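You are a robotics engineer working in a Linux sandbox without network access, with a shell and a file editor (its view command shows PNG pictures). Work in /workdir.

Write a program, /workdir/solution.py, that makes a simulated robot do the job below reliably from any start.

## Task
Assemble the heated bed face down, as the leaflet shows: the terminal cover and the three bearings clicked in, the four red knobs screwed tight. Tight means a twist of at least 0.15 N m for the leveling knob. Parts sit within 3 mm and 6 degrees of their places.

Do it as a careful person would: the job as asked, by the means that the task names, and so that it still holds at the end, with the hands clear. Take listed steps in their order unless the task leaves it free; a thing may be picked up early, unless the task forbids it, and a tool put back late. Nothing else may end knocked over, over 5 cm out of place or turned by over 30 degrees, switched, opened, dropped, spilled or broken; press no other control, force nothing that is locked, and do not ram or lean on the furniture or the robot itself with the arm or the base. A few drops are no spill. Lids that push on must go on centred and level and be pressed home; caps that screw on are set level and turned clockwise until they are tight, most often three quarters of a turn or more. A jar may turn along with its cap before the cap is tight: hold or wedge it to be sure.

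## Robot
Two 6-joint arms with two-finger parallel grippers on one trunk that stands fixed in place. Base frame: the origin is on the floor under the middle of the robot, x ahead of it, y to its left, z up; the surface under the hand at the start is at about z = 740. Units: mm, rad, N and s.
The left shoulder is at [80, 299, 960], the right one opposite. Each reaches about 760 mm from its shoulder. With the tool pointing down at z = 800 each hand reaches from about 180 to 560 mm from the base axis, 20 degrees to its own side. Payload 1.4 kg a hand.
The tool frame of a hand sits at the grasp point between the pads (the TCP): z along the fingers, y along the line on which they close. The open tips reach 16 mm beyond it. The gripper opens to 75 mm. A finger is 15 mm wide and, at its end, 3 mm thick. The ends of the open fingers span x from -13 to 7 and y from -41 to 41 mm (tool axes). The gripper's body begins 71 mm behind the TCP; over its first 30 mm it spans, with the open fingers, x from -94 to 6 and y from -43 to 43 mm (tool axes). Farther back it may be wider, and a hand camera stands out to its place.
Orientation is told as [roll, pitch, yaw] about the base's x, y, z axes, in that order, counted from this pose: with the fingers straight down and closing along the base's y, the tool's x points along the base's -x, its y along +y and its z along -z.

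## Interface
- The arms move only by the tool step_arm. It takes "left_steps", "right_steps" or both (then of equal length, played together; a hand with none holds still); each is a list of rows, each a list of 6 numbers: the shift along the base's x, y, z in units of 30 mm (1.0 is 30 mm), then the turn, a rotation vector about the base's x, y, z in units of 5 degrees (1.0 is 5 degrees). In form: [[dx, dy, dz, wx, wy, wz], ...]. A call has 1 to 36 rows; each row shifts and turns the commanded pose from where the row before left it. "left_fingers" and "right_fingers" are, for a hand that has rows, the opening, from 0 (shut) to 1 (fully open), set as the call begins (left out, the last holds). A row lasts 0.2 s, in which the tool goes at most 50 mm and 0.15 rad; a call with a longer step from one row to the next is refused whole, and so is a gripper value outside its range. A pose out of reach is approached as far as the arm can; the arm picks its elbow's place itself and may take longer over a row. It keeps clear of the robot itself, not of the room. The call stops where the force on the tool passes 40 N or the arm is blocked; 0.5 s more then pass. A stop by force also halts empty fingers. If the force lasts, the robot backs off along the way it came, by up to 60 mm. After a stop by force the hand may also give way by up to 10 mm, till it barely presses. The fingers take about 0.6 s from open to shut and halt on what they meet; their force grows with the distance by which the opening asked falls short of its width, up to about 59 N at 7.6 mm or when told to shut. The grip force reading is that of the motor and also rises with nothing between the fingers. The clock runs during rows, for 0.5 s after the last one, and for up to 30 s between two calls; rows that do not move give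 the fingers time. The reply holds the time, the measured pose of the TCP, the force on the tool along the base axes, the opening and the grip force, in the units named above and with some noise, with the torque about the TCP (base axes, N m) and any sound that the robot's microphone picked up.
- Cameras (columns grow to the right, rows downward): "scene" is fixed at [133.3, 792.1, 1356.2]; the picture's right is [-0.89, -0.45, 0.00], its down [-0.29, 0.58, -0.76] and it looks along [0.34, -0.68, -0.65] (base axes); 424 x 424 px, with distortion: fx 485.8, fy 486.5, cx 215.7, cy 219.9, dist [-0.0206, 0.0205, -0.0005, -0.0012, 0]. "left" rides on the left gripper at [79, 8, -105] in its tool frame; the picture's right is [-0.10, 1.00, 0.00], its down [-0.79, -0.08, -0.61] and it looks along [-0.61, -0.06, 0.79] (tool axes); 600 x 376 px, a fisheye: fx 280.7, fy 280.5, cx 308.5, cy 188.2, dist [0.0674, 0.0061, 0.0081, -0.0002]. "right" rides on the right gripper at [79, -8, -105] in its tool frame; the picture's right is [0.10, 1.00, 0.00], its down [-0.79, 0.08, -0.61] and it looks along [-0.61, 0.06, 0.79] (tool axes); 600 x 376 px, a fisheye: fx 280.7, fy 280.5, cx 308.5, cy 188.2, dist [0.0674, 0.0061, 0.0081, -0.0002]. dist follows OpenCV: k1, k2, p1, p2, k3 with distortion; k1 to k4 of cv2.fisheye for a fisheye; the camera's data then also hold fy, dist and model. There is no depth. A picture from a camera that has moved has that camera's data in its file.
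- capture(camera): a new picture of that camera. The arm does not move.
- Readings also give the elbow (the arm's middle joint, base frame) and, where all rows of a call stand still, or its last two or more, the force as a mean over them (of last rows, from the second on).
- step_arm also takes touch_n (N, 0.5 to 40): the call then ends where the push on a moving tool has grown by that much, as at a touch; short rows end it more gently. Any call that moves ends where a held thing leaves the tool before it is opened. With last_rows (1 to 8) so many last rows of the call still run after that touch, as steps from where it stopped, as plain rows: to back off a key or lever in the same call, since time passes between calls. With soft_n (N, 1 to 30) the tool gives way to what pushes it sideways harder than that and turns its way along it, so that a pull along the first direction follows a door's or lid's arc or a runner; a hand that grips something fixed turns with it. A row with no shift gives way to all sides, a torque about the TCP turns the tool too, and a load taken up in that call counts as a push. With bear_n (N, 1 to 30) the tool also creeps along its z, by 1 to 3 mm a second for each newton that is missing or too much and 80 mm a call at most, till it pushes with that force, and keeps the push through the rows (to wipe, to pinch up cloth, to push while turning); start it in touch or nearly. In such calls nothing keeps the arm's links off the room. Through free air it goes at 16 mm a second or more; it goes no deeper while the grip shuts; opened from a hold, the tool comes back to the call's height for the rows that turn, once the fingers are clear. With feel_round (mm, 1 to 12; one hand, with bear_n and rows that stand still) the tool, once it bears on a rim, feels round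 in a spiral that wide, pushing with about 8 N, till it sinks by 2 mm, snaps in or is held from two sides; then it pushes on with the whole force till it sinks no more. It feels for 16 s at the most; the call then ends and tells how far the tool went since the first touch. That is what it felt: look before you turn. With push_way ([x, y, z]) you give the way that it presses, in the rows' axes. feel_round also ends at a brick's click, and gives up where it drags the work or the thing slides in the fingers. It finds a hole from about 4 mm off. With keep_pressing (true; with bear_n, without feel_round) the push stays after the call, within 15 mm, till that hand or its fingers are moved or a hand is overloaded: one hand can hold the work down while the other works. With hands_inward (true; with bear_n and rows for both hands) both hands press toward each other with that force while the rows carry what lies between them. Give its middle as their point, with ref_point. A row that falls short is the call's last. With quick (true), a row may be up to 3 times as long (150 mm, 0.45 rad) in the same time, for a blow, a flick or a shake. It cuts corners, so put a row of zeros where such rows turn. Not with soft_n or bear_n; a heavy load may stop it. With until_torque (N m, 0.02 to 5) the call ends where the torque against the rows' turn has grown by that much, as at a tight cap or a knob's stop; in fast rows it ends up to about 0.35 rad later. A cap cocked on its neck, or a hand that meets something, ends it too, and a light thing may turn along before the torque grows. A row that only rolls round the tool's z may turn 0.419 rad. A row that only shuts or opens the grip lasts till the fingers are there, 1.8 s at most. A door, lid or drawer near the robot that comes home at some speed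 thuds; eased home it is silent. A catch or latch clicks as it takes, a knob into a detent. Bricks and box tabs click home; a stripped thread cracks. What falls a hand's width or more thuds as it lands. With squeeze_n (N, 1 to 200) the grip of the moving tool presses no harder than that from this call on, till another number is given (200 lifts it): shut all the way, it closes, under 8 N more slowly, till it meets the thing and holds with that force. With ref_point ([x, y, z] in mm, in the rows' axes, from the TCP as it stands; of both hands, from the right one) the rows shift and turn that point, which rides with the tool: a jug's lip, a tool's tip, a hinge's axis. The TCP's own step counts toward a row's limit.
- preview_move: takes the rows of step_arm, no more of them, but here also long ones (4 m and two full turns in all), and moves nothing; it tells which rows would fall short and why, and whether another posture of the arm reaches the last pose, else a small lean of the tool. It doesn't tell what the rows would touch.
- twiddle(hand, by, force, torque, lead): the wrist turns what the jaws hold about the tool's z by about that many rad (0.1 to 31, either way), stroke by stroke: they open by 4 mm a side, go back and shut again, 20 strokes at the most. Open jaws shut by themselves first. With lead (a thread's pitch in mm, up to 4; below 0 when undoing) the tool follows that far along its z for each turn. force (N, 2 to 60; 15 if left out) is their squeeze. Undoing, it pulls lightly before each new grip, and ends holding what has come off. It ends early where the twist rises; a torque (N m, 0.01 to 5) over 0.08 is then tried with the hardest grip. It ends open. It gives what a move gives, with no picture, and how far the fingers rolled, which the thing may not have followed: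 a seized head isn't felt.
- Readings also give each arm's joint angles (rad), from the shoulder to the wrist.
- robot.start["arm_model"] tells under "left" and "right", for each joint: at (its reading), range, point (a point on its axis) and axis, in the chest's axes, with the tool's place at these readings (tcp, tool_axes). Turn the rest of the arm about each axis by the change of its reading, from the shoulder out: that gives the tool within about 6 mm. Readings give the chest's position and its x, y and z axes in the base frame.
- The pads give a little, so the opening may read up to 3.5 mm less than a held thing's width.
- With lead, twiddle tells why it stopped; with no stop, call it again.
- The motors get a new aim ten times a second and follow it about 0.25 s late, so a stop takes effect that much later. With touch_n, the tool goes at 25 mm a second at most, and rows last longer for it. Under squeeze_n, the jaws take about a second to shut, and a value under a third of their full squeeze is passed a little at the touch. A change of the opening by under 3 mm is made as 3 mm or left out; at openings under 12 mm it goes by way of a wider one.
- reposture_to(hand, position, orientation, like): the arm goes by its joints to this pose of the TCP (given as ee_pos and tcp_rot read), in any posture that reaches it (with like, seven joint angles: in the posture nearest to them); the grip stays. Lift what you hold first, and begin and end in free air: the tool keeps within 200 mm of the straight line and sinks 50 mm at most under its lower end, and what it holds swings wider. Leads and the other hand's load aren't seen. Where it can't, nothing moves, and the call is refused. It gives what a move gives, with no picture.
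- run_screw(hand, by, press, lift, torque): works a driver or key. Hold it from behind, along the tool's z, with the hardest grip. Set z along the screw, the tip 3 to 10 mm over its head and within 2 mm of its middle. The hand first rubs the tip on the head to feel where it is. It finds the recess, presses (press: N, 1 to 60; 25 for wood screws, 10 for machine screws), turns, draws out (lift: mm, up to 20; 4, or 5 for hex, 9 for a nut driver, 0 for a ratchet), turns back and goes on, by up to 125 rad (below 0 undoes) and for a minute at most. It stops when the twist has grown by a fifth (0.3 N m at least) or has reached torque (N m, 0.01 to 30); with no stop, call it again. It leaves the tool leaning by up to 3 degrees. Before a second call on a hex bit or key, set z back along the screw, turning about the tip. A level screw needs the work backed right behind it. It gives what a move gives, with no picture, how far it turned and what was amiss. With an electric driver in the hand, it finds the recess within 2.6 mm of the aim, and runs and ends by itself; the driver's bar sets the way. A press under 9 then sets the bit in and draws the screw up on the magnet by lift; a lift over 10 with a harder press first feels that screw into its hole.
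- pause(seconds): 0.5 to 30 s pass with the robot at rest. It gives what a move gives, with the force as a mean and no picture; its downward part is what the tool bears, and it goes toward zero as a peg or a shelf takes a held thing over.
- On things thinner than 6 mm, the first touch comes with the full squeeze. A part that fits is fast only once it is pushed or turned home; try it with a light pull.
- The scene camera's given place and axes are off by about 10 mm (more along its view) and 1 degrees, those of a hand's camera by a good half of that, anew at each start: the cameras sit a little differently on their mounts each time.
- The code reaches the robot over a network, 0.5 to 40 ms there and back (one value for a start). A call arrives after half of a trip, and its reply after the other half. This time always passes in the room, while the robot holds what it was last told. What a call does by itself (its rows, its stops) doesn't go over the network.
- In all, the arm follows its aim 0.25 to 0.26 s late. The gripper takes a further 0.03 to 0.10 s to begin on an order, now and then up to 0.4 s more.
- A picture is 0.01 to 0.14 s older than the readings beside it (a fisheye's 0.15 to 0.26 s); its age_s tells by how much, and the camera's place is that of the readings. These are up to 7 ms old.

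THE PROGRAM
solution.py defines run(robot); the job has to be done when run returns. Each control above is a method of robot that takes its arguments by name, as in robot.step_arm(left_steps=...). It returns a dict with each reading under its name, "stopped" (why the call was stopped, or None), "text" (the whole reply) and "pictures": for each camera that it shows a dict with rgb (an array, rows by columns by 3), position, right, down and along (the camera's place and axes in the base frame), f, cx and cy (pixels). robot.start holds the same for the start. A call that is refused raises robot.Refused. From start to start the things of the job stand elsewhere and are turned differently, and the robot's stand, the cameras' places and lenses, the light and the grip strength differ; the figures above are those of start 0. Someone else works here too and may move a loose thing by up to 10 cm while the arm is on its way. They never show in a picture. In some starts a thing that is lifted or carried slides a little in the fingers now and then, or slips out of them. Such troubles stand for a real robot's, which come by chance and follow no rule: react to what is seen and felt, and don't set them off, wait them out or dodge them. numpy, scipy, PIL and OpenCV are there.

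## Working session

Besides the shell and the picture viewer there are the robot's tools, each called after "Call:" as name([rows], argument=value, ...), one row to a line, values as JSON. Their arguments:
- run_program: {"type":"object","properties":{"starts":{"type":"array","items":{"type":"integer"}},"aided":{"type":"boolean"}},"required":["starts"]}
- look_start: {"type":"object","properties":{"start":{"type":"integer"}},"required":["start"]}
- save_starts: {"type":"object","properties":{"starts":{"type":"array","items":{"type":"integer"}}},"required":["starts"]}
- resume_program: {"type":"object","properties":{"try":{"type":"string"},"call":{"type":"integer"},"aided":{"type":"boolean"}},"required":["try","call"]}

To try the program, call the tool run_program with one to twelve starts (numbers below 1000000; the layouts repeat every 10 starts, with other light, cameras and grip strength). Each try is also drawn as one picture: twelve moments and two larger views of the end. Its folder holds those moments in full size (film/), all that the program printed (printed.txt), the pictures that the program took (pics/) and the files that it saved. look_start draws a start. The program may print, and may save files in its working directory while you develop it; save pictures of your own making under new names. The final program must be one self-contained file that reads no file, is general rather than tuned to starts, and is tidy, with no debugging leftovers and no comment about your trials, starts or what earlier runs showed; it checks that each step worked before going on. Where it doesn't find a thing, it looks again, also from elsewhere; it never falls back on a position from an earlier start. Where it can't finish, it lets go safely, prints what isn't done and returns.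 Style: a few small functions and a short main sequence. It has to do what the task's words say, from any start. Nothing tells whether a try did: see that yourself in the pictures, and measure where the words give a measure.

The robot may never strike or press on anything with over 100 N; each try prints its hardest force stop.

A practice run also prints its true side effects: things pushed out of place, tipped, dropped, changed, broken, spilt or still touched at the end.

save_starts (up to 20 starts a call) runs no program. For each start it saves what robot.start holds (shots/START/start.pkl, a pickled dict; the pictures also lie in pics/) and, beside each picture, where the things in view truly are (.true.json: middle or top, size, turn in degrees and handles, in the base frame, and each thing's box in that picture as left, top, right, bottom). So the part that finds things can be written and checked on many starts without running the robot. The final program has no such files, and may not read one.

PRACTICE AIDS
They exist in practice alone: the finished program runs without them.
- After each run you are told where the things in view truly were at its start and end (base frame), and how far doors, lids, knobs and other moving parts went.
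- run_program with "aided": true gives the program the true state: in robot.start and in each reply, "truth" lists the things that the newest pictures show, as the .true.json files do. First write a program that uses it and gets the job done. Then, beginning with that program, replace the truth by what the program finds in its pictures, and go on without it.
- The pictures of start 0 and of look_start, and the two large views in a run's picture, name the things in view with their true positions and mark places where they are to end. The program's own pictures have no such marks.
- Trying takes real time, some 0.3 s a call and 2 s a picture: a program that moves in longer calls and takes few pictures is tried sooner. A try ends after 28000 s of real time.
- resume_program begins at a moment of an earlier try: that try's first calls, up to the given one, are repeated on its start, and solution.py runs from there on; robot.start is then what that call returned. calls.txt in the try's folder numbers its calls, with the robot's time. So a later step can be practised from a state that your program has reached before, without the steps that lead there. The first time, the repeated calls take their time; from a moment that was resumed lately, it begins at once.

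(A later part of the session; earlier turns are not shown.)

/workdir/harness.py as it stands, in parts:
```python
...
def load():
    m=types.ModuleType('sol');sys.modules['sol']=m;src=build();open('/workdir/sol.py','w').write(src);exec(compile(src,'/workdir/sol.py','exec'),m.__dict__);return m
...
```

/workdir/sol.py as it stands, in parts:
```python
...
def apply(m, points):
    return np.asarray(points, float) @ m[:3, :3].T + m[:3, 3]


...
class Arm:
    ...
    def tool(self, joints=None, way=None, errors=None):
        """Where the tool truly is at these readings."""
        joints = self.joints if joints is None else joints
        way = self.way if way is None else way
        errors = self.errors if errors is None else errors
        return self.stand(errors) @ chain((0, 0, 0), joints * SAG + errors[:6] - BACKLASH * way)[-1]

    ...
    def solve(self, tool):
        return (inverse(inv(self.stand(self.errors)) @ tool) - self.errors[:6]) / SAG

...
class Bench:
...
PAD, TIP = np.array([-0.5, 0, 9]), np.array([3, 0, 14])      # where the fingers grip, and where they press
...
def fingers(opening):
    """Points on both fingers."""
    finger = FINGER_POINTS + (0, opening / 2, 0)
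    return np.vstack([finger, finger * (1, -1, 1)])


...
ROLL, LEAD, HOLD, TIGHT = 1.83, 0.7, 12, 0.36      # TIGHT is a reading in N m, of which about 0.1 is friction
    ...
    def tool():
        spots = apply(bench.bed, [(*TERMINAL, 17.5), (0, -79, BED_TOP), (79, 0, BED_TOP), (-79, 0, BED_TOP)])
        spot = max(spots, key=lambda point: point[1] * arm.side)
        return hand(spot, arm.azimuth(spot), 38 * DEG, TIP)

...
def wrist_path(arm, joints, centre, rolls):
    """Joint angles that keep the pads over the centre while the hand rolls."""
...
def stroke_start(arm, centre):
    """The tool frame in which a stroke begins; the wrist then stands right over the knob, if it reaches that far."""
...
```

View /workdir/runs/058_start86/film.png

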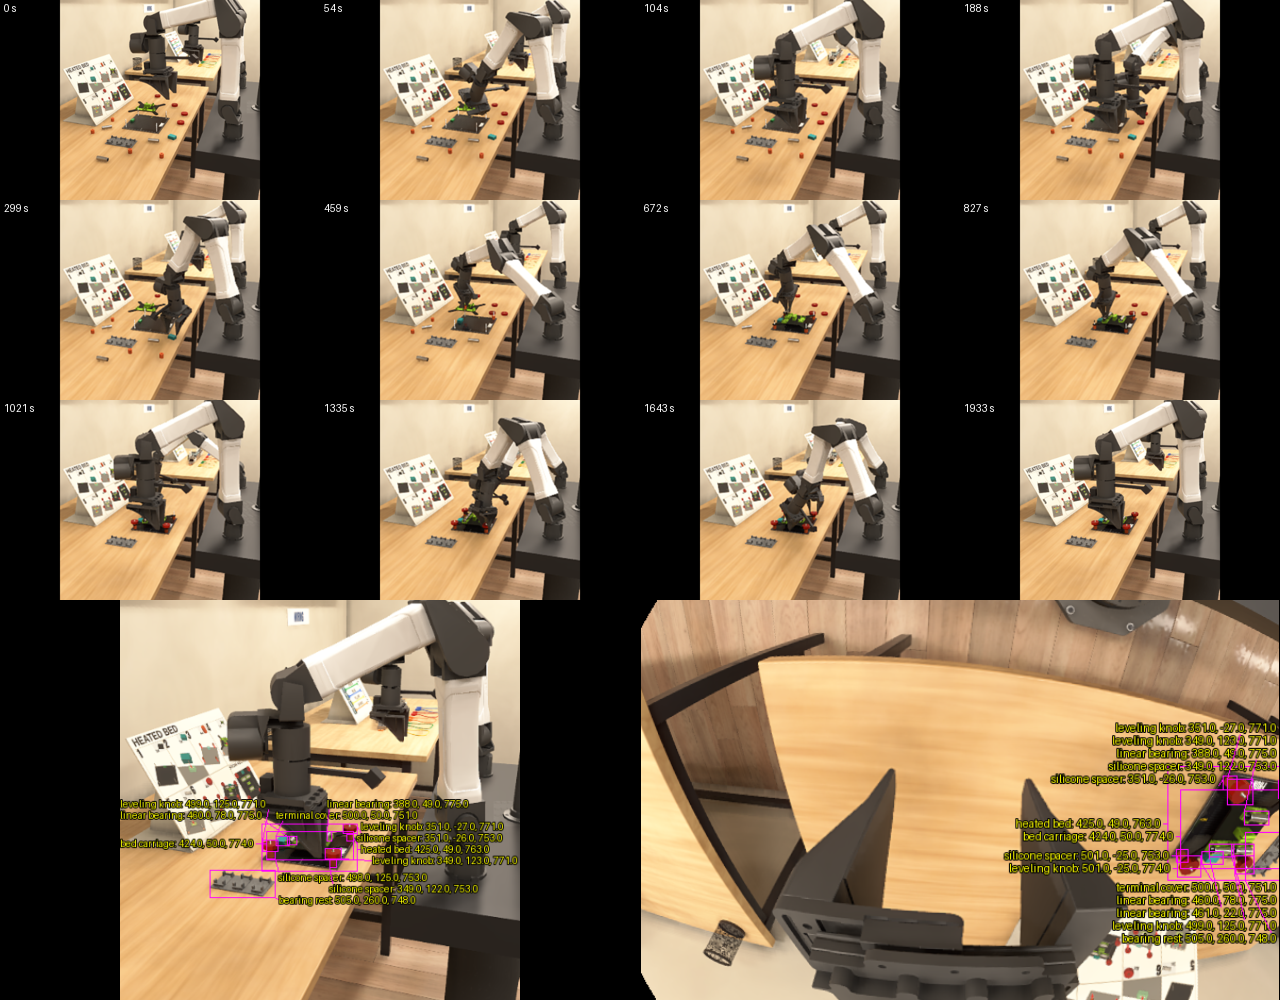

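```bash
cd /workdir && cat > t60.py <<'E'
import re,glob,numpy as np
Z=[];out=[]
for f in sorted(glob.glob('runs/05[678]_start*/o.txt')):
    cur=[];tw=[];zs=[]
    def flush():
        if cur: out.append((f[5:16],cur[-1][0]+(1.83-tw[-1][0])/6.283 if tw else -1,min(zs),max(zs),[t[1] for t in tw]))
    for l in open(f):
        m=re.search(r'stroke (\S+) \[(.*?)\] q5 (\S+)',l)
        if m:
            t=float(m[1])
            if t==0 and cur: flush();cur=[];tw=[];zs=[]
            cur.append((t,));z=float(m[2].split()[2]);zs.append(z);Z.append(z)
        m=re.search(r'twist q5 (\S+) F.*? T(\S+)',l)
        if m: tw.append((float(m[1]),float(m[2])))
    flush()
print(len(out),np.percentile(Z,[0,1,5,25,50,75,95,100]))
T=np.array([o[1] for o in out]);print(np.percentile(T,[0,1,5,25,50,75,95,100]).round(2))
for o in out:
    if o[1]<5.7 or o[1]>6.5 or len(o[4])!=2 or o[2]<-3.5 or max(o[4])>0.58: print(o[0],'%.2f'%o[1],o[2:])
E
python t60.py; grep -n "LIME\|ARM\|def carriage" -A3 p3_things.py | head -70
```

```text
96 [-4.8 -3.7 -3.1 -2.4 -1.7 -1.1  0.   2.3]
[2.86 5.87 6.03 6.05 6.07 6.09 6.12 6.13]
057_start60 6.05 (-3.1, -1.8, [0.35, 0.48, 0.57])
057_start62 6.10 (-4.1, 0.1, [0.39, 0.46])
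057_start62 6.11 (-4.0, -0.8, [0.33, 0.45, 0.52])
057_start62 6.10 (-3.2, -0.3, [0.33, 0.48, 0.51])
057_start65 6.05 (-3.6, 0.2, [0.41, 0.47])
057_start67 6.13 (-3.1, -0.4, [0.08, 0.07, 0.04, 0.11, 0.09, 0.09, 0.08, 0.03, 0.07, 0.07, 0.06, 0.09, 0.06, 0.07, 0.05, 0.08, 0.05, 0.09, 0.05, 0.03, 0.03, 0.09, 0.05, 0.08, 0.39, 0.42])
057_start68 6.06 (-4.8, 0.1, [0.37, 0.43])
057_start69 6.08 (-2.4, -1.5, [0.34, 0.44, 0.52])
057_start73 6.03 (-3.6, -1.6, [0.38, 0.46])
057_start73 6.07 (-2.0, 0.3, [0.35, 0.41, 0.51])
057_start73 6.08 (-2.5, 0.6, [0.35, 0.49, 0.56])
057_start74 6.06 (-3.7, -0.6, [0.34, 0.45, 0.55])
057_start74 6.11 (-2.1, 0.4, [0.35, 0.45, 0.5])
057_start76 6.12 (-3.3, -1.5, [0.34, 0.48, 0.55])
057_start84 6.05 (-4.4, -1.7, [0.35, 0.48, 0.54])
058_start70 6.12 (-1.8, 0.0, [0.34, 0.46, 0.56])
058_start71 6.06 (-2.6, -1.6, [0.35, 0.46, 0.52])
058_start71 6.10 (-3.6, -0.7, [0.38, 0.49])
058_start72 6.06 (-3.7, 0.3, [0.35, 0.45, 0.51])
058_start72 6.12 (-3.9, 0.6, [0.42, 0.49])
058_start75 6.06 (-2.9, -0.3, [0.35, 0.48, 0.55])
058_start77 6.13 (-3.7, -0.8, [0.11, 0.11, 0.06, 0.09, 0.07, 0.12, 0.09, 0.08, 0.05, 0.05, 0.1, 0.07, 0.09, 0.09, 0.09, 0.04, 0.07, 0.06, 0.08, 0.04, 0.07, 0.03, 0.07, 0.08, 0.09, 0.34, 0.45, 0.55])
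058_start78 6.08 (-2.7, 0.6, [0.35, 0.46, 0.51])
058_start78 6.09 (-3.2, -1.7, [0.35, 0.46, 0.57])
058_start79 6.10 (-3.4, -1.3, [0.33, 0.42, 0.52])
058_start79 6.09 (-3.1, 0.8, [0.33, 0.43, 0.51])
058_start81 6.08 (-3.9, 0.5, [0.39, 0.5])
058_start83 6.08 (-3.4, -0.1, [0.35, 0.45, 0.55])
058_start83 6.05 (-3.7, -0.1, [0.35, 0.45, 0.55])
058_start86 2.86 (-4.3, -1.6, [0.81, 1.52])
058_start93 6.06 (-2.9, -1.1, [0.34, 0.46, 0.53])
058_start93 6.07 (-3.0, -0.2, [0.34, 0.45, 0.54])
058_start94 6.09 (-4.2, 0.1, [0.31, 0.43, 0.49])
7:LIME = [block(34, 13.7, PLATE_TOP, 24.8)] + [box for at in np.array(HOLDERS) for box in (
8-    [block(53.1, 23, PLATE_TOP, 5, at)] + [block(3, 23, PLATE_TOP, 9, at + (x, 0)) for x in (-25.05, 25.05)]
9-    + [block(8.2, 3.4, PLATE_TOP, 15.8, at + corner * (19, 9.8)) for corner in CORNERS])]
10-SHAPES = {
--
13:    "carriage": [block(112, 100, 0, PLATE_TOP), block(104, 94, 0, 16), LIME[0]] + [
14-        np.vstack([cylinder(9.25, 0, PLATE_TOP, 12, screw * share) for share in (0.55, 1)]) for screw in SCREWS],
15-    "bed": [block(180, 180, 0, BED_TOP), block(24, 14, 0, 14, TERMINAL)] + [cylinder(2, 0, 46, 8, at) for at in SCREWS]}
16-
--
57:            "carriage": lambda eye: [(cluster(LIME, eye), "lime")],
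58-            "knob": knob_outline, "bearing": bearing_outline, "bed": bed_outline}
59-
60-
```

```bash
cd /workdir && cat p7_hands.py
```

```text
# ---------------------------------------------------------------- handling

STIFFNESS = np.array([80, 80, 80, 10, 10, 10]) * 1e3       # N mm for a radian
SEARCH = [(0, 0), (-1, 0), (1, 0), (-2, 0), (2, 0), (0, 1), (0, -1), (-3, 0), (3, 0)]
Load = namedtuple("Load", "kind hold width origin")


def swing_down(arm, point):
    """Which way the point goes, for each mm that it sinks, when only the shoulder gives."""
    way = jacobian(arm.base, arm.joints, point)[:3, 1]
    return way / -way[2]


def dab(arm, depth, force=4):
    """Sink by the shoulder alone, to that depth or until it presses; returns how far it sank."""
    top = arm.tool()[2, 3]
    lever = -jacobian(arm.base, arm.joints, arm.tool()[:3, 3])[2, 1]
    limit, step = FRICTION[1] + force * lever / STIFFNESS[1], 0.036
    while top - arm.tool()[2, 3] < depth and arm.aim[1] - arm.joints[1] < limit:
        if arm.play(np.linspace(arm.aim, arm.aim + np.eye(6)[1] * step, 4)[1:]):
            break
        step = 0.014
    return top - arm.tool()[2, 3]


def touch(arm, tool, point):
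    """Come down gently on whatever lies under a tool frame; returns how far beyond it the tool went."""
    above = frame(-4 * swing_down(arm, apply(tool, point))) @ tool
    arm.line(above, 8)
    arm.settle(above, point, 1.0, rise=0.5)
    dab(arm, 16, 3)
    return (tool - arm.tool())[2, 3]


def press(arm, joints, force):
    """Push straight down with the fingertips, each joint wound up for its share."""
    lever = jacobian(arm.base, joints, apply(chain(arm.base, joints)[-1], TIP))[2]
    arm.play(np.linspace(arm.aim, joints - force * lever / STIFFNESS, 4)[1:])


def check_load(view):
    """Make sure that the part is still in the fingers, and keep track of it if it has slid."""
    load = view.arm.load
    if view.width < load.width - 4.5:
        raise Trouble("the %s slipped out of the fingers" % load.kind)
    if load.kind == "bearing":      # it mirrors the fingers, so its outline misleads
        return
    expected = view.tool @ load.hold
    found, share = fit(view, OUTLINES[load.kind], expected, (2, 2, 2, 0.05, 0.05, 0.05), 8)
    before, after = (view.pixels(corners_of(load.kind, place)) for place in (expected, found))
    dev("load", view, expected, found, share, norm(after - before, axis=1).mean())  # DEV
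    if share > 0.6 and norm(after - before, axis=1).mean() > 2:
        view.arm.load = load._replace(hold=inv(view.tool) @ found)


def straddle(arm, tool, within, lever):
    """Come straight down to a tool frame, with the open fingers on either side of a part."""
    if arm.tool()[2, 3] > tool[2, 3] + 10:
        arm.line(lifted(tool, 20), 8)
        arm.settle(lifted(tool, 20), PAD, 2.5, lever=20, rise=0.3)
        arm.line(tool, 7)
    arm.settle(tool, PAD, within, lever)


def pick(bench, move):
    """Take a part as planned; returns the move's goal, turned to suit how a round part was met."""
    arm, kind, is_round = move.arm, move.kind, KINDS[move.kind].symmetry == 24
    dev("move", bench, move)  # DEV
    bench.make_room(arm)
    arm.travel(lifted(move.place @ move.grip, 35), move.width + 16)
    arm.rest()
    found = locate(View(arm), kind, move.place, 6)
    straddle(arm, level(*found[:2, 3], heading(move.place if is_round else found)) @ move.grip, 1.0, 50)
    arm.grip(move.width - 6)
    if abs(arm.width - move.width + 1) > 3:
        raise Trouble("the grip missed the %s" % kind)
    view = View(arm)
    centred = upright(frame(-apply(inv(view.tool) @ found, KINDS[kind].grip)[1] * view.tool[:3, 1]) @ found)
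    found = measure(view, kind, centred, 2)
    found = centred if found is None else found
    dev("hold", view, centred, found)  # DEV
    arm.load = Load(kind, inv(view.tool) @ found, move.width, found)
    bench.loose = [part for part in bench.loose if part[1] is not move.place]
    return move.goal @ spin(2, heading(inv(move.place) @ found) * is_round)


def rake(bench, kind, place):
    """Slide a part that cannot be gripped properly to a better place."""
    arm, tool, opening, pull = plan_rake(bench, kind, place)
    bench.make_room(arm)
    arm.travel(lifted(tool, 40), opening)
    found = locate(View(arm), kind, place, 8)
    tool = frame(gap(place, found)[:3] * (1, 1, 0)) @ tool
    arm.settle(lifted(tool, 25), PAD, 2.5, lever=20, rise=0.3)
    touch(arm, tool, PAD)
    if opening:
        arm.grip(0, 12)
    dev("rake", arm, tool, pull)  # DEV
    arm.line(frame(pull + (0, 0, 1 if opening else -10)) @ arm.tool(), 4)
    dev("rake", arm, tool, pull)  # DEV
    arm.rest()
    arm.grip(opening)
    arm.line(lifted(arm.tool(), 40), 8)
    bench.take_stock()


def carry(arm, tool):
    arm.travel(tool, height=110 if arm.load.kind == "carriage" else 85)


def release(arm):
    """Open the fingers and draw them up."""
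    arm.relax()
    arm.grip(arm.load.width + 10)
    arm.load = None
    arm.line(lifted(arm.tool(), 30), 8)


def put_down(bench, arm, goal):
    """Set the part in hand on the table."""
    kind, tool = arm.load.kind, goal @ inv(arm.load.hold)
    carry(arm, lifted(tool, 20))
    touch(arm, tool, PAD)
    place = upright(arm.held())
    release(arm)
    bench.loose.append((kind, upright(locate(View(arm), kind, place, 6))))


def approach(bench, arm, door):
    """Carry the part in hand to just over a frame on the bed; returns which way the camera then looks."""
    tool = bench.bed @ door @ inv(arm.load.hold)
    ahead = -tool[:3, 0] * (1, 1, 0) / norm(tool[:2, 0])
    high = lifted(tool, max(TABLE + 85 - tool[2, 3], 14))
    back = frame(-40 * ahead) @ high
    carry(arm, back if np.isfinite(arm.strain(back)) else high)
    bench.look(arm, 8)
    arm.travel(lifted(bench.bed @ door, 14) @ inv(arm.load.hold))
    bench.look(arm)
    arm.line(lifted(bench.bed @ door, 6) @ inv(arm.load.hold), 5)
    return ahead


def line_up(bench, arm, door, shift=(0, 0, 0)):
    """Hold the part just so that, on sinking, it meets the bed at the door; returns its height over that."""
    facts = KINDS[arm.load.kind]
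    for _ in range(3):
        hold, target = arm.load.hold, frame(shift) @ bench.bed @ door
        way = swing_down(arm, target[:3, 3])
        arm.settle(frame(-3.5 * way) @ target @ inv(hold), hold[:3, 3], 0.6 * facts.play,
                   lever=60 if arm.load.kind == "carriage" else 20, rise=0.45)
        bench.look(arm)
        miss = gap(frame(shift) @ bench.bed @ door, arm.held())
        dev("miss", miss, way)  # DEV
        if norm(miss[:3] + way * miss[2]) < 0.65 * facts.play and miss[2] > 0.3:
            break
    return miss[2]


def insert(bench, arm, seat):
    """Bring the part in hand down to its seat, feeling for the way in at one offset after another."""
    facts = KINDS[arm.load.kind]
    door, snaps = lifted(seat, facts.entry), arm.snaps
    ahead = approach(bench, arm, door)
    for along, across in SEARCH:
        height = line_up(bench, arm, door, 1.3 * facts.play * (along * ahead + across * np.cross((0, 0, 1), ahead)))
        depth = dab(arm, height + 7) - height
        dev("dab", arm, along, across, depth)  # DEV
        if depth > 5.3 or arm.snaps > snaps:
            break
        door = lifted(door, np.clip(0.8 - depth, 0, 2))
        arm.line(lifted(arm.tool(), 4), 4)
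    else:
        raise Trouble("the %s did not go on" % arm.load.kind)
    if facts.entry > 10:
        arm.line(lifted(bench.bed @ seat, 2) @ inv(arm.load.hold), 4)
    dab(arm, 10, 3)
    dev("seated", arm, gap(bench.bed @ seat, arm.held()))  # DEV
    if gap(bench.bed @ seat, arm.held())[2] > 8:
        raise Trouble("the %s did not go down to its seat" % arm.load.kind)


def slide_in(bench, arm, seat):
    """Dip one end of the bearing in hand into its holder, slide it up to the end wall and lay it down."""
    end = np.sign(inv(arm.load.hold)[0, 0])
    door = seat @ frame((-4 * end, 0, KINDS["bearing"].entry), (0, 7 * DEG * end, 0))
    approach(bench, arm, door)
    height = line_up(bench, arm, door)
    depth = dab(arm, height + 10, 3) - height
    dev("dab", arm, 0, 0, depth)  # DEV
    arm.line(frame(12 * end * (bench.bed @ seat)[:3, 0] + (0, 0, 0.5)) @ arm.tool(), 3)
    dev("seated", arm, gap(bench.bed @ seat, arm.held()))  # DEV
    dab(arm, 10, 3)
    dev("seated", arm, gap(bench.bed @ seat, arm.held()))  # DEV


def click(arm, kind, place):
    """Press on a part's top with the fingertips until it is heard to snap in; returns whether it did."""
    top = apply(place, (0, 0, SHAPES[kind][0][:, 2].max()))
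    tool = frame(top - apply(arm.tool(), TIP)) @ arm.tool()
    snaps = arm.snaps
    arm.grip(5)
    touch(arm, tool, TIP)
    joints = arm.joints
    for force in range(10, 35, 4):
        if arm.snaps == snaps:
            press(arm, joints, force)
            dev("press", arm, force, tool)  # DEV
    arm.relax()
    arm.line(lifted(tool, 22), 8)
    return arm.snaps > snaps
```

```bash
cd /workdir && sed -n 1,14p p3_things.py; cat > t61.py <<'E'
import harness,pickle,numpy as np
S=harness.load()
from sol import *
b=pickle.load(open('runs/058_start86/step9.pkl','rb'))[0]
for arm,c in ((b.arms[1],(504,-24)),(b.arms[1],(351,-27)),(b.arms[1],(540,-75)),(b.arms[0],(499,125)),(b.arms[0],(349,123))):
    c=np.array([*c,777.5]);t=stroke_start(arm,c);q=arm.solve(t)
    path=wrist_path(arm,q,c,np.linspace(ROLL,-ROLL,9))
    print(c,np.round([apply(arm.tool(j,0),PAD)[2]-c[2] for j in path],1),np.round([apply(arm.tool(j,0),fingers(35))[:,2].min()-740 for j in path],1))
E
python t61.py; grep -n -i "trouble\|== step\|RAKE\|MOVE\|DAB\|seated\|placed\|snap" runs/058_start71/o.txt | cut -c1-170 | head -40
```

```text
# ---------------------------------------------------------------- the things
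# Each thing's frame lies in the middle of its underside, as it stands on the table.

CORNERS = np.array([(1, 1), (-1, 1), (-1, -1), (1, -1)], float)
SCREWS, TERMINAL, HOLDERS = 75.33 * CORNERS, (0, 75), [(-28.2, 36.1), (28.2, 36.1), (0, -36.1)]
BED_TOP, PLATE_TOP = 4.0, 3.0
LIME = [block(34, 13.7, PLATE_TOP, 24.8)] + [box for at in np.array(HOLDERS) for box in (
    [block(53.1, 23, PLATE_TOP, 5, at)] + [block(3, 23, PLATE_TOP, 9, at + (x, 0)) for x in (-25.05, 25.05)]
    + [block(8.2, 3.4, PLATE_TOP, 15.8, at + corner * (19, 9.8)) for corner in CORNERS])]
SHAPES = {
    "cover": [block(31.6, 21.6, 0, 13.45)], "spacer": [cylinder(7.96, 0.3, 17.65)], "knob": [cylinder(18, 2.2, 12.6)],
    "bearing": [cylinder(7.5, -22.5, 22.5)[:, [2, 0, 1]] + (0, 0, 7.5)],
    "carriage": [block(112, 100, 0, PLATE_TOP), block(104, 94, 0, 16), LIME[0]] + [
        np.vstack([cylinder(9.25, 0, PLATE_TOP, 12, screw * share) for share in (0.55, 1)]) for screw in SCREWS],
[504.  -24.  777.5] [-1.5 -1.5 -0.9 -0.2 -0.  -0.4 -1.1 -1.5 -1.4] [27.2 27.7 29.  30.3 30.8 29.9 28.5 27.4 27.3]
[351.  -27.  777.5] [-1.5 -1.4 -0.9 -0.2 -0.  -0.4 -1.1 -1.5 -1.4] [29.2 29.5 29.8 30.7 31.3 30.3 29.5 29.5 29.1]
[540.  -75.  777.5] [-1.5 -1.5 -0.9 -0.2 -0.  -0.4 -1.1 -1.5 -1.4] [26.6 27.  28.3 29.8 30.6 29.4 27.9 26.7 26.8]
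[499.  125.  777.5] [-1.5 -1.4 -0.9 -0.2 -0.  -0.4 -1.1 -1.5 -1.4] [29.2 29.5 29.7 30.7 31.3 30.4 29.6 29.5 29.1]
[349.  123.  777.5] [-1.5 -1.4 -0.9 -0.2 -0.  -0.4 -1.1 -1.5 -1.4] [29.2 29.5 29.7 30.7 31.3 30.4 29.6 29.5 29.1]
3:108 == step 1 t 178 real 146
4:108 MOVE cover left cost 3.8 tilt 1 roll 26 w32 [386.  52.] -> [436. 212. 740.] t 161 real 146
11:155 MOVE bed left cost 0.5 tilt 17 roll 22 w24 [530. -12.] -> [462.   0. 740.] t 236 real 199
16:173 == step 2 t 287 real 218
17:173 MOVE cover left cost 0.2 tilt 10 roll -4 w32 [435. 212.] -> [390.   2. 744.] t 287 real 218
34:209  DAB 0 0 9.7 F[-1, 2, 4] T0.0 w31.4/44 dq[2, 44, 1, 15, 3, -2]  
35:209  seated [-1.4,0.1,0.3,0.2,0.7,1.1] F[-1, 2, 4] T0.0 w31.4/44 dq[2, 44, 1, 15, 3, -2]  
41:226   press 22 [-1.  -0.8 -3.1] F[2, -2, 20] T0.02 w4.3/0 dq[2, 113, 59, 11, 17, -1]  snap
42:228 == step 3 t 352 real 264
43:228 MOVE spacer right cost 3.7 tilt 1 roll 5 w16 [344. -21.] -> [ 388. -148.  740.] t 292 real 264
50:273 MOVE bed left cost 0.1 tilt 2 roll 38 w32 [465.   8.] -> [426.   0. 740.] t 406 real 318
55:294 == step 4 t 459 real 343
56:294 MOVE spacer right cost 0.2 tilt 10 roll 5 w16 [ 389. -147.] -> [359. -75. 744.] t 436 real 343
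70:325  DAB 0 0 10.5 F[-1, -1, 2] T-0.02 w14.2/31 dq[-1, 28, -1, 13, -2, 0]  
71:328  seated [-1.5,-1.,-1.2,-0.3,0.2,-0.] F[-4, -3, 7] T-0.01 w14.2/31 dq[-1, 43, -4, 5, 2, 2]  
74:332 MOVE spacer left cost 3.9 tilt 31 roll -6 w16 [595. 342.] -> [510. -70. 744.] t 467 real 391
85:364  DAB 0 0 7.3 F[-1, 1, 3] T0.02 w14.9/33 dq[1, 29, 0, 2, 1, 0]  
86:367  seated [-1.5,1.6,-1.1,0.2,0.4,-0.1] F[-8, 7, 5] T0.02 w14.9/33 dq[0, 48, -6, 2, 3, 1]  
89:371 MOVE spacer left cost 0.6 tilt 17 roll -2 w16 [567. 303.] -> [357.  75. 743.] t 560 real 433
103:394  DAB 0 0 8.8 F[-2, 2, 2] T0.05 w14.2/31 dq[1, 26, 0, 14, 1, -3]  
104:397  seated [-1.6,1.3,-0.8,0.2,0.2,0.1] F[-3, 3, 7] T0.0 w14.2/32 dq[1, 44, -5, 5, -1, -2]  
107:401 MOVE spacer left cost 2.1 tilt 24 roll 1 w16 [602. 398.] -> [505.  80. 744.] t 599 real 470
121:437  DAB 0 0 7.8 F[-1, 1, 3] T0.0 w14.2/31 dq[0, 27, 0, 5, 0, 0]  
122:440  seated [-1.8,1.,-1.3,-0.2,0.3,0.] F[-8, 4, 6] T0.02 w14.2/31 dq[-1, 48, -11, 10, 6, -1]  
125:444 == step 5 t 652 real 514
126:444 MOVE carriage right cost 4.9 tilt 10 roll -95 w14 [ 567. -235.] -> [433.   3. 762.] t 604 real 514
143:513  DAB 0 0 14.7 F[0, 0, 2] T-0.07 w13.5/47 dq[0, 27, -4, 21, 1, 1]  
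144:516  seated [-1.4,-1.8,-2.,-0.3,0.3,0.1] F[-8, -8, 4] T-0.02 w13.5/47 dq[0, 45, -6, 3, 0, -3]  
147:520 == step 6 t 751 real 616
148:520 MOVE bearing left cost 0.5 tilt 13 roll -50 w15 [359. 232.] -> [397. -27. 767.] t 664 real 616
156:544  DAB 0 0 4.8 F[-6, 5, 6] T0.01 w13.9/34 dq[0, 45, 0, 4, 2, 0]  
157:545  seated [-0.3,3.,3.4,-7.7,0.,-0.3] F[1, -1, -1] T0.03 w13.9/35 dq[4, 0, 1, 18, 11, -1]  
158:547  seated [-0.9,3.1,2.,-7.6,0.2,-0.3] F[-5, 4, 6] T-0.02 w13.9/34 dq[5, 47, 1, 18, 11, -2]  
163:561   press 18 [-1.9  1.3 -3.1] F[2, -2, 17] T0.01 w5.6/0 dq[2, 99, 62, 70, 24, 2]  snap
164:563 MOVE bearing left cost 2.0 tilt 17 roll 67 w15 [434. 138.] -> [469.   4. 767.] t 810 real 700
174:589  DAB 0 0 5.2 F[-4, 2, 6] T0.02 w13.9/34 dq[0, 46, -1, 4, -2, 0]  
175:590  seated [-0.2,2.3,3.2,-8.1,0.1,-1.] F[-3, 2, 0] T-0.01 w13.9/34 dq[4, -1, 3, 16, 15, 0]  
176:592  seated [-0.5,2.2,1.8,-8.,0.2,-0.9] F[-4, 2, 6] T0.04 w13.9/34 dq[4, 46, 3, 18, 16, -1]  
182:609   press 22 [-3.9  3.1 -6.1] F[4, -1, 21] T0.0 w5.6/0 dq[0, 129, 70, 91, 58, 3]  snap
183:611 MOVE bearing left cost 0.9 tilt 10 roll -81 w15 [363. 156.] -> [396.  30. 767.] t 875 real 800
```

```bash
cd /workdir && sed -n 34,55p runs/058_start71/o.txt | cut -c1-150; echo; awk '$1>690 && $1<1010' runs/058_start71/o.txt | cut -c1-150 | grep -v "  load\|  hold" | head -90
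```

```text
209  DAB 0 0 9.7 F[-1, 2, 4] T0.0 w31.4/44 dq[2, 44, 1, 15, 3, -2]  
209  seated [-1.4,0.1,0.3,0.2,0.7,1.1] F[-1, 2, 4] T0.0 w31.4/44 dq[2, 44, 1, 15, 3, -2]  
213   look [-0.1,-0.8,0.5,0.,0.1,-0.] 0.88 1005
213  locate cover [-0.3,-0.,1.1,-0.,-0.,1.1] 0.95 w41.2 T[402, 9, 752] y92 t0
223   press 10 [-0.5 -0.7  0.1] F[-2, 1, 7] T0.03 w4.3/0 dq[2, 53, 29, 1, 7, -1]  
224   press 14 [-0.3 -0.5 -0.6] F[2, -2, 13] T-0.02 w4.3/0 dq[1, 73, 40, 3, 10, 0]  
225   press 18 [-0.7 -0.5 -1.4] F[0, -2, 16] T-0.02 w4.3/0 dq[1, 93, 51, 4, 14, 0]  
226   press 22 [-1.  -0.8 -3.1] F[2, -2, 20] T0.02 w4.3/0 dq[2, 113, 59, 11, 17, -1]  snap
228 == step 3 t 352 real 264
228 MOVE spacer right cost 3.7 tilt 1 roll 5 w16 [344. -21.] -> [ 388. -148.  740.] t 292 real 264
233  locate spacer [1.8,-0.9,0.,-0.,-0.,-0.2] 1.00 w32.3 T[358, -14, 749] y17 t0
238  locate spacer [0.3,0.2,-0.1,0.,-0.,-0.] 1.00 w14.5 T[359, -15, 749] y18 t0
238   hold [-0.3 -0.1  0.1]
247  locate spacer [0.6,1.5,0.1,-0.,-0.,-0.6] 1.00 w26.4 T[403, -140, 749] y0 t0
273 weights [np.float64(5.7), np.float64(3.1), np.float64(2.9), np.float64(2.3), np.float64(8.9), np.float64(5.0), np.float64(4.8), np.float64(4.1), n
273 stock bed [465.   8.] 91 sp[389,-147] sp[567,303] sp[595,342] sp[602,398] ca[567,-235] be[363,156] be[359,232] be[434,138] kn[392,-338] kn[588,-39
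273 MOVE bed left cost 0.1 tilt 2 roll 38 w32 [465.   8.] -> [426.   0. 740.] t 406 real 318
278  locate bed [1.2,-4.7,0.1,-0.,0.1,-0.3] 0.89 w47.5 T[477, 10, 763] y91 t0
287  locate bed [-0.1,0.1,0.1,0.,-0.,-0.1] 0.95 w31.4 T[477, 10, 763] y91 t0
287   hold [ 0.1  0.1 -0.1]
294   look [2.3,2.3,0.2,0.,0.1,0.8] 0.88 877
294 == step 4 t 459 real 343

700   look [0.2,0.,-0.2,-0.,0.1,-0.1] 0.96 310
700   miss [0.04 0.37] h 2.5 2.3,0.1,0.6]
713   look [0.2,0.,-0.2,-0.,0.1,0.] 0.98 311
713   miss [-0.13  0.53] h 2.6 2.5,-0.,0.7]
716  DAB 0 0 1.7 F[-6, -5, 6] T-0.01 w34.6/45 dq[0, 58, -3, 4, -3, 0]  
730   look [-0.6,-0.,-0.3,-0.,0.1,0.1] 0.98 322
730   miss [ 0.22 -0.6 ] h 1.9 2.3,-0.,-0.2]
743   look [-0.,0.,-0.3,-0.,0.1,-0.] 0.99 320
743   miss [0.08 0.55] h 1.7 2.8,-0.3,0.]
756   look [1.,0.,-0.2,-0.,0.1,-0.1] 0.98 311
756   miss [0.11 1.12] h 2.7 3.1,-0.6,0.8]
759  DAB -1 0 1.5 F[-2, -2, 7] T-0.06 w34.6/44 dq[0, 57, -1, 8, -3, 2]  
773   look [-0.2,0.,-0.2,-0.,0.1,-0.1] 0.98 319
773   miss [ 0.2  -0.31] h 1.0 3.1,-0.9,0.3]
778   look [-0.1,0.,-0.2,-0.,0.1,0.1] 0.98 309
778   miss [0.63 0.16] h 1.6 3.3,-1.,0.3]
791   look [-0.3,0.,-0.2,-0.,0.1,-0.] 0.98 309
791   miss [0.57 0.39] h 1.2 3.3,-1.1,0.6]
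794  DAB 1 0 1.7 F[-2, -1, 6] T-0.03 w34.6/44 dq[-1, 59, -1, 4, -1, 0]  
808   look [1.,0.,-0.2,-0.,0.1,0.] 0.97 333
808   miss [-0.52  0.06] h 1.3 3.,-0.7,0.4]
821   look [-1.2,-0.,-0.3,-0.,0.1,0.1] 0.97 316
821   miss [ 2.01 -0.06] h 1.6 3.1,-1.,-0.4]
834   look [1.2,0.,-0.2,-0.,0.1,0.] 0.97 344
834   miss [-2.12 -1.49] h 1.6 3.,-0.8,0.4]
837  DAB -2 0 2.0 F[-8, -6, 6] T-0.04 w34.6/44 dq[0, 60, -11, 3, -1, 1]  
841   look [-1.7,-0.,-0.3,-0.,0.1,0.1] 0.97 282
841   miss [ 1.9 -0.1] h 3.3 3.7,-2.,0.2]
848   look [0.8,0.,-0.2,-0.,0.1,-0.1] 0.99 320
848   miss [-0.2   0.73] h 1.7 4.2,-1.3,-0.2]
851   look [0.3,0.,-0.2,-0.,0.1,-0.] 0.98 309
851   miss [0.02 0.16] h 1.8 4.,-1.6,0.3]
854  DAB 2 0 1.8 F[-4, -4, 6] T-0.01 w34.6/44 dq[-1, 59, -4, 5, -1, 2]  
856   look [-0.2,0.,-0.3,-0.,0.1,0.] 0.99 312
856   miss [0.89 0.47] h 1.5 3.8,-1.5,0.3]
869   look [-0.,0.,-0.2,-0.,0.1,0.1] 0.97 315
869   miss [0.78 0.3 ] h 1.2 4.1,-1.8,0.4]
881   look [0.,0.,-0.2,-0.,0.1,-0.1] 0.99 316
881   miss [0.31 0.45] h 2.3 4.9,-2.1,0.2]
884  DAB 0 1 1.6 F[-7, -6, 6] T-0.04 w34.6/45 dq[-2, 58, -2, 3, 0, 3]  
898   look [-0.4,0.,-0.3,-0.,0.1,0.1] 0.97 313
898   miss [0.98 0.18] h 1.8 4.7,-2.5,-0.4]
902   look [0.9,0.,-0.2,-0.,0.1,-0.1] 0.99 326
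902   miss [-0.5   0.38] h 1.3 4.8,-2.3,0.3]
910   look [-0.1,0.,-0.3,-0.,0.1,0.1] 0.96 312
910   miss [0.8  0.19] h 1.5 4.9,-3.,0.2]
913  DAB 0 -1 1.5 F[-1, -2, 6] T-0.03 w34.6/44 dq[0, 59, -2, 7, -2, 2]  
925   look [0.3,0.,-0.2,-0.,0.1,-0.2] 0.96 330
925   miss [-0.1   0.34] h 1.5 5.3,-3.,0.6]
929   look [-0.1,0.,-0.2,-0.,0.1,0.1] 0.93 305
929   miss [0.74 0.29] h 1.3 5.4,-3.2,0.5]
942   look [-0.3,0.,-0.2,-0.,0.1,0.1] 0.93 308
942   miss [0.93 1.09] h 1.7 5.4,-3.3,0.7]
945  DAB -3 0 1.8 F[-2, -1, 6] T0.04 w34.6/44 dq[0, 58, -5, 12, -1, 0]  
959   look [0.1,0.,-0.3,-0.,0.1,-0.1] 0.97 307
959   miss [-0.22  0.07] h 1.8 5.7,-3.5,0.8]
962  DAB 3 0 1.3 F[-5, -5, 7] T-0.01 w34.6/44 dq[0, 59, -3, 5, 0, -1]  
963 TROUBLE the knob did not go on
976  locate knob [2.,-0.6,0.8,-0.,-0.1,-1.7] 0.98 w44.6 T[602, -388, 746] y50 t0
1003 weights [np.float64(4.2), np.float64(2.8), np.float64(2.8), np.float64(2.2)] 0
1003 stock bed [436.   6.] 92 kn[394,-335] kn[329,-366] kn[589,-401] kn[403,-448]
1005   look [-1.2,-4.5,-0.2,0.,0.,-0.7] 0.93 359
1005  locate knob [0.,0.,0.,-0.,0.,-10.] 0.00 w50.8 T[409, -329, 746] y164 t0
1005 MOVE knob right cost 4.7 tilt 31 roll 2 w35 [ 403. -448.] -> [508.  78. 769.] t 1334 real 1423
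1009  locate knob [0.7,-1.4,-0.5,0.,0.,-4.] 1.00 w50.8 T[419, -441, 746] y-25 t0
```

```bash
cd /workdir && cat t52.py; python t52.py 058_start71 "terminal cover" | head -40;  python t52.py 058_start79 "terminal cover" | head -30
```

```text
import pickle,sys
L=pickle.load(open(f'runs/{sys.argv[1]}/log.pkl','rb'));last=None
for i,(n,kw,r) in enumerate(L):
    for t in r.get('truth') or []:
        if t['name']==sys.argv[2]:
            c=[round(x) for x in t['centre']]+[round(t['yaw'])]
            if last is None or max(abs(a-b) for a,b in zip(c,last))>1: print(i,n,c);last=c
    ks=[k for k in r if 'out of reach' in k]
    if ks: print(i,n,{k:r[k] for k in ks})
0 start [395, 58, 747, 84]
120 step_arm [445, 218, 767, 77]
121 step_arm [451, 217, 753, 76]
123 step_arm [449, 218, 753, 76]
124 step_arm [446, 219, 747, 76]
184 step_arm [360, 6, 813, 91]
186 step_arm [400, 12, 772, 92]
188 step_arm [402, 11, 766, 91]
189 step_arm [405, 8, 766, 91]
206 step_arm [402, 9, 760, 92]
208 step_arm [402, 9, 755, 92]
209 step_arm [402, 9, 752, 92]
289 step_arm [375, 8, 751, 93]
290 step_arm [369, 6, 755, 92]
292 step_arm [370, 7, 752, 91]
1237 step_arm [368, 6, 752, 92]
1398 step_arm [366, 5, 752, 91]
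0 start [453, 240, 747, 81]
186 step_arm [394, 32, 813, 88]
188 step_arm [397, -3, 775, 89]
190 step_arm [398, -6, 771, 88]
191 step_arm [398, -8, 770, 88]
192 step_arm [396, -7, 764, 88]
198 step_arm [396, -6, 761, 89]
199 step_arm [395, -5, 759, 89]
200 step_arm [395, -5, 752, 89]
273 step_arm [377, -5, 751, 89]
274 step_arm [365, -2, 751, 89]
1144 step_arm [363, -2, 751, 88]
1439 step_arm [363, 0, 751, 87]
1505 step_arm [361, 0, 751, 87]
```

```bash
cd /workdir && awk '/MOVE carriage/{p=1} p{print} /== step 6/{exit}' runs/058_start79/o.txt | cut -c1-130 | grep -v "  load" | awk '/  look/{l=$0;next} /  miss/{m=$0;next} /DAB/{print l; print m} {print}' | head -60; grep -h TROUBLE runs/05[5678]_start*/o.txt
```

```text
474 MOVE carriage right cost 0.6 tilt 13 roll 16 w14 [ 503. -359.] -> [431.  -0. 762.] t 646 real 548
479  locate carriage [-1.,-1.6,0.5,0.,0.,-0.6] 0.90 w29.4 T[508, -361, 752] y7 t0
488  locate carriage [0.1,-0.2,0.4,0.,0.,0.3] 0.85 w13.6 T[508, -362, 753] y7 t0
488   hold [-0.2 -0.2 -0.4]
503   look [0.,-0.,0.1,0.,0.,-0.] 0.95 329
503   miss [0.47 0.37] h 1.7 0.4,0.,-0.]
506  DAB 0 0 2.6 F[-7, -4, 6] T-0.03 w13.6/35 dq[0, 52, 2, 0, 0, 0]  
546   look [-0.2,-0.1,0.6,0.1,0.,0.1] 0.99 348
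546   miss [0.41 0.36] h 1.2 -0.2,-0.4,-0.2]
549  DAB -1 0 1.7 F[-6, -6, 6] T0.02 w13.6/35 dq[1, 55, -2, 3, -1, -1]  
575   look [0.6,-0.,0.2,0.,0.,-0.] 0.96 341
575   miss [0.13 0.35] h 1.4 0.3,-0.2,-0.2]
577  DAB 1 0 1.5 F[-4, -2, 3] T0.02 w13.6/35 dq[0, 44, -2, 2, 2, 2]  
617   look [-0.1,-0.,0.3,0.,0.,-0.] 0.98 348
617   miss [0.07 0.55] h 1.2 0.,-0.4,0.1]
620  DAB -2 0 1.4 F[-8, -6, 6] T0.0 w13.6/35 dq[0, 55, -3, 5, -1, -1]  
660   look [0.1,-0.,0.3,0.,0.,-0.1] 0.97 308
660   miss [-0.53  0.15] h 0.5 0.7,0.1,0.2]
663  DAB 2 0 3.8 F[-4, -2, 5] T-0.01 w13.6/35 dq[0, 49, -2, 5, -5, -1]  
699   look [-0.9,-0.,0.4,0.,0.,0.2] 0.98 342
699   miss [1.49 0.36] h 1.2 0.2,-0.5,-0.2]
701  DAB 0 1 1.2 F[-6, -5, 5] T0.06 w13.6/35 dq[1, 45, 0, 2, -1, 1]  
741   look [-0.8,-0.,0.2,0.,0.,0.] 0.98 340
741   miss [-0.1  -0.37] h 1.3 0.2,-0.5,-0.2]
744  DAB 0 -1 1.4 F[-3, -2, 6] T0.01 w13.6/34 dq[0, 56, -5, 3, 0, 2]  
771   look [-0.3,-0.,0.5,0.,0.,0.] 0.95 345
771   miss [ 0.07 -0.16] h 1.5 0.3,-0.4,0.]
774  DAB -3 0 1.3 F[-2, -2, 6] T0.06 w13.6/35 dq[-1, 54, -1, 1, 2, 0]  
814   look [0.7,-0.,0.4,0.,0.,-0.1] 0.94 323
814   miss [-0.94 -0.63] h 1.1 0.5,-0.5,0.]
817  DAB 3 0 15.0 F[1, 0, 2] T-0.07 w13.6/35 dq[0, 23, -2, 24, 0, 1]  
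820  seated [-0.6,1.5,-1.2,0.3,-0.1,-0.] F[-3, -1, 5] T0.0 w13.6/34 dq[-1, 49, -11, 18, -3, 3]  
824  locate carriage [-0.8,-0.9,0.5,-0.,0.,-0.1] 0.80 w23.7 T[438, -5, 774] y88 t0
824 == step 6 t 1078 real 1068
666 TROUBLE the bearing did not go on
956 TROUBLE the bearing did not go on
207 TROUBLE the left arm fell short of a pose
874 TROUBLE the knob is not where it should be
144 TROUBLE the spacer is not where it should be
1062 TROUBLE no good grip on the bearing was found
1329 TROUBLE the bearing did not click in
1624 TROUBLE no bearing was found
1652 TROUBLE no bearing was found
1684 TROUBLE the bearing is not where it should be
339 TROUBLE the spacer is not where it should be
592 TROUBLE the bearing did not go on
921 TROUBLE the bearing did not go on
801 TROUBLE the bearing did not go on
1053 TROUBLE the bearing did not go on
1336 TROUBLE the bearing did not go on
1576 TROUBLE the bearing did not go on
1637 TROUBLE stopped in row 10 (left hand): the held thing left the tool; the commanded pose is now the measured one
2111 TROUBLE the bearing did not go on
746 TROUBLE the bearing did not go on
37 TROUBLE the bed was not found
76 TROUBLE the bed was not found
115 TROUBLE the bed was not found
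154 TROUBLE the bed was not found
193 TROUBLE the bed was not found
232 TROUBLE the bed was not found
636 TROUBLE the carriage did not go on
942 TROUBLE the carriage did not go on
1015 TROUBLE the bed is not where it should be
583 TROUBLE the bearing is not where it should be
213 TROUBLE the cover is not where it should be
688 TROUBLE the bed is not where it should be
370 TROUBLE the spacer is not where it should be
931 TROUBLE the bed is not where it should be
1001 TROUBLE the bed is not where it should be
1060 TROUBLE the bed is not where it should be
1118 TROUBLE the bed is not where it should be
189 TROUBLE the spacer is not where it should be
794 TROUBLE the knob is not where it should be
996 TROUBLE the grip missed the knob
134 TROUBLE the spacer is not where it should be
232 TROUBLE the cover is not where it should be
1130 TROUBLE the grip missed the knob
963 TROUBLE the knob did not go on
397 TROUBLE the spacer is not where it should be
```

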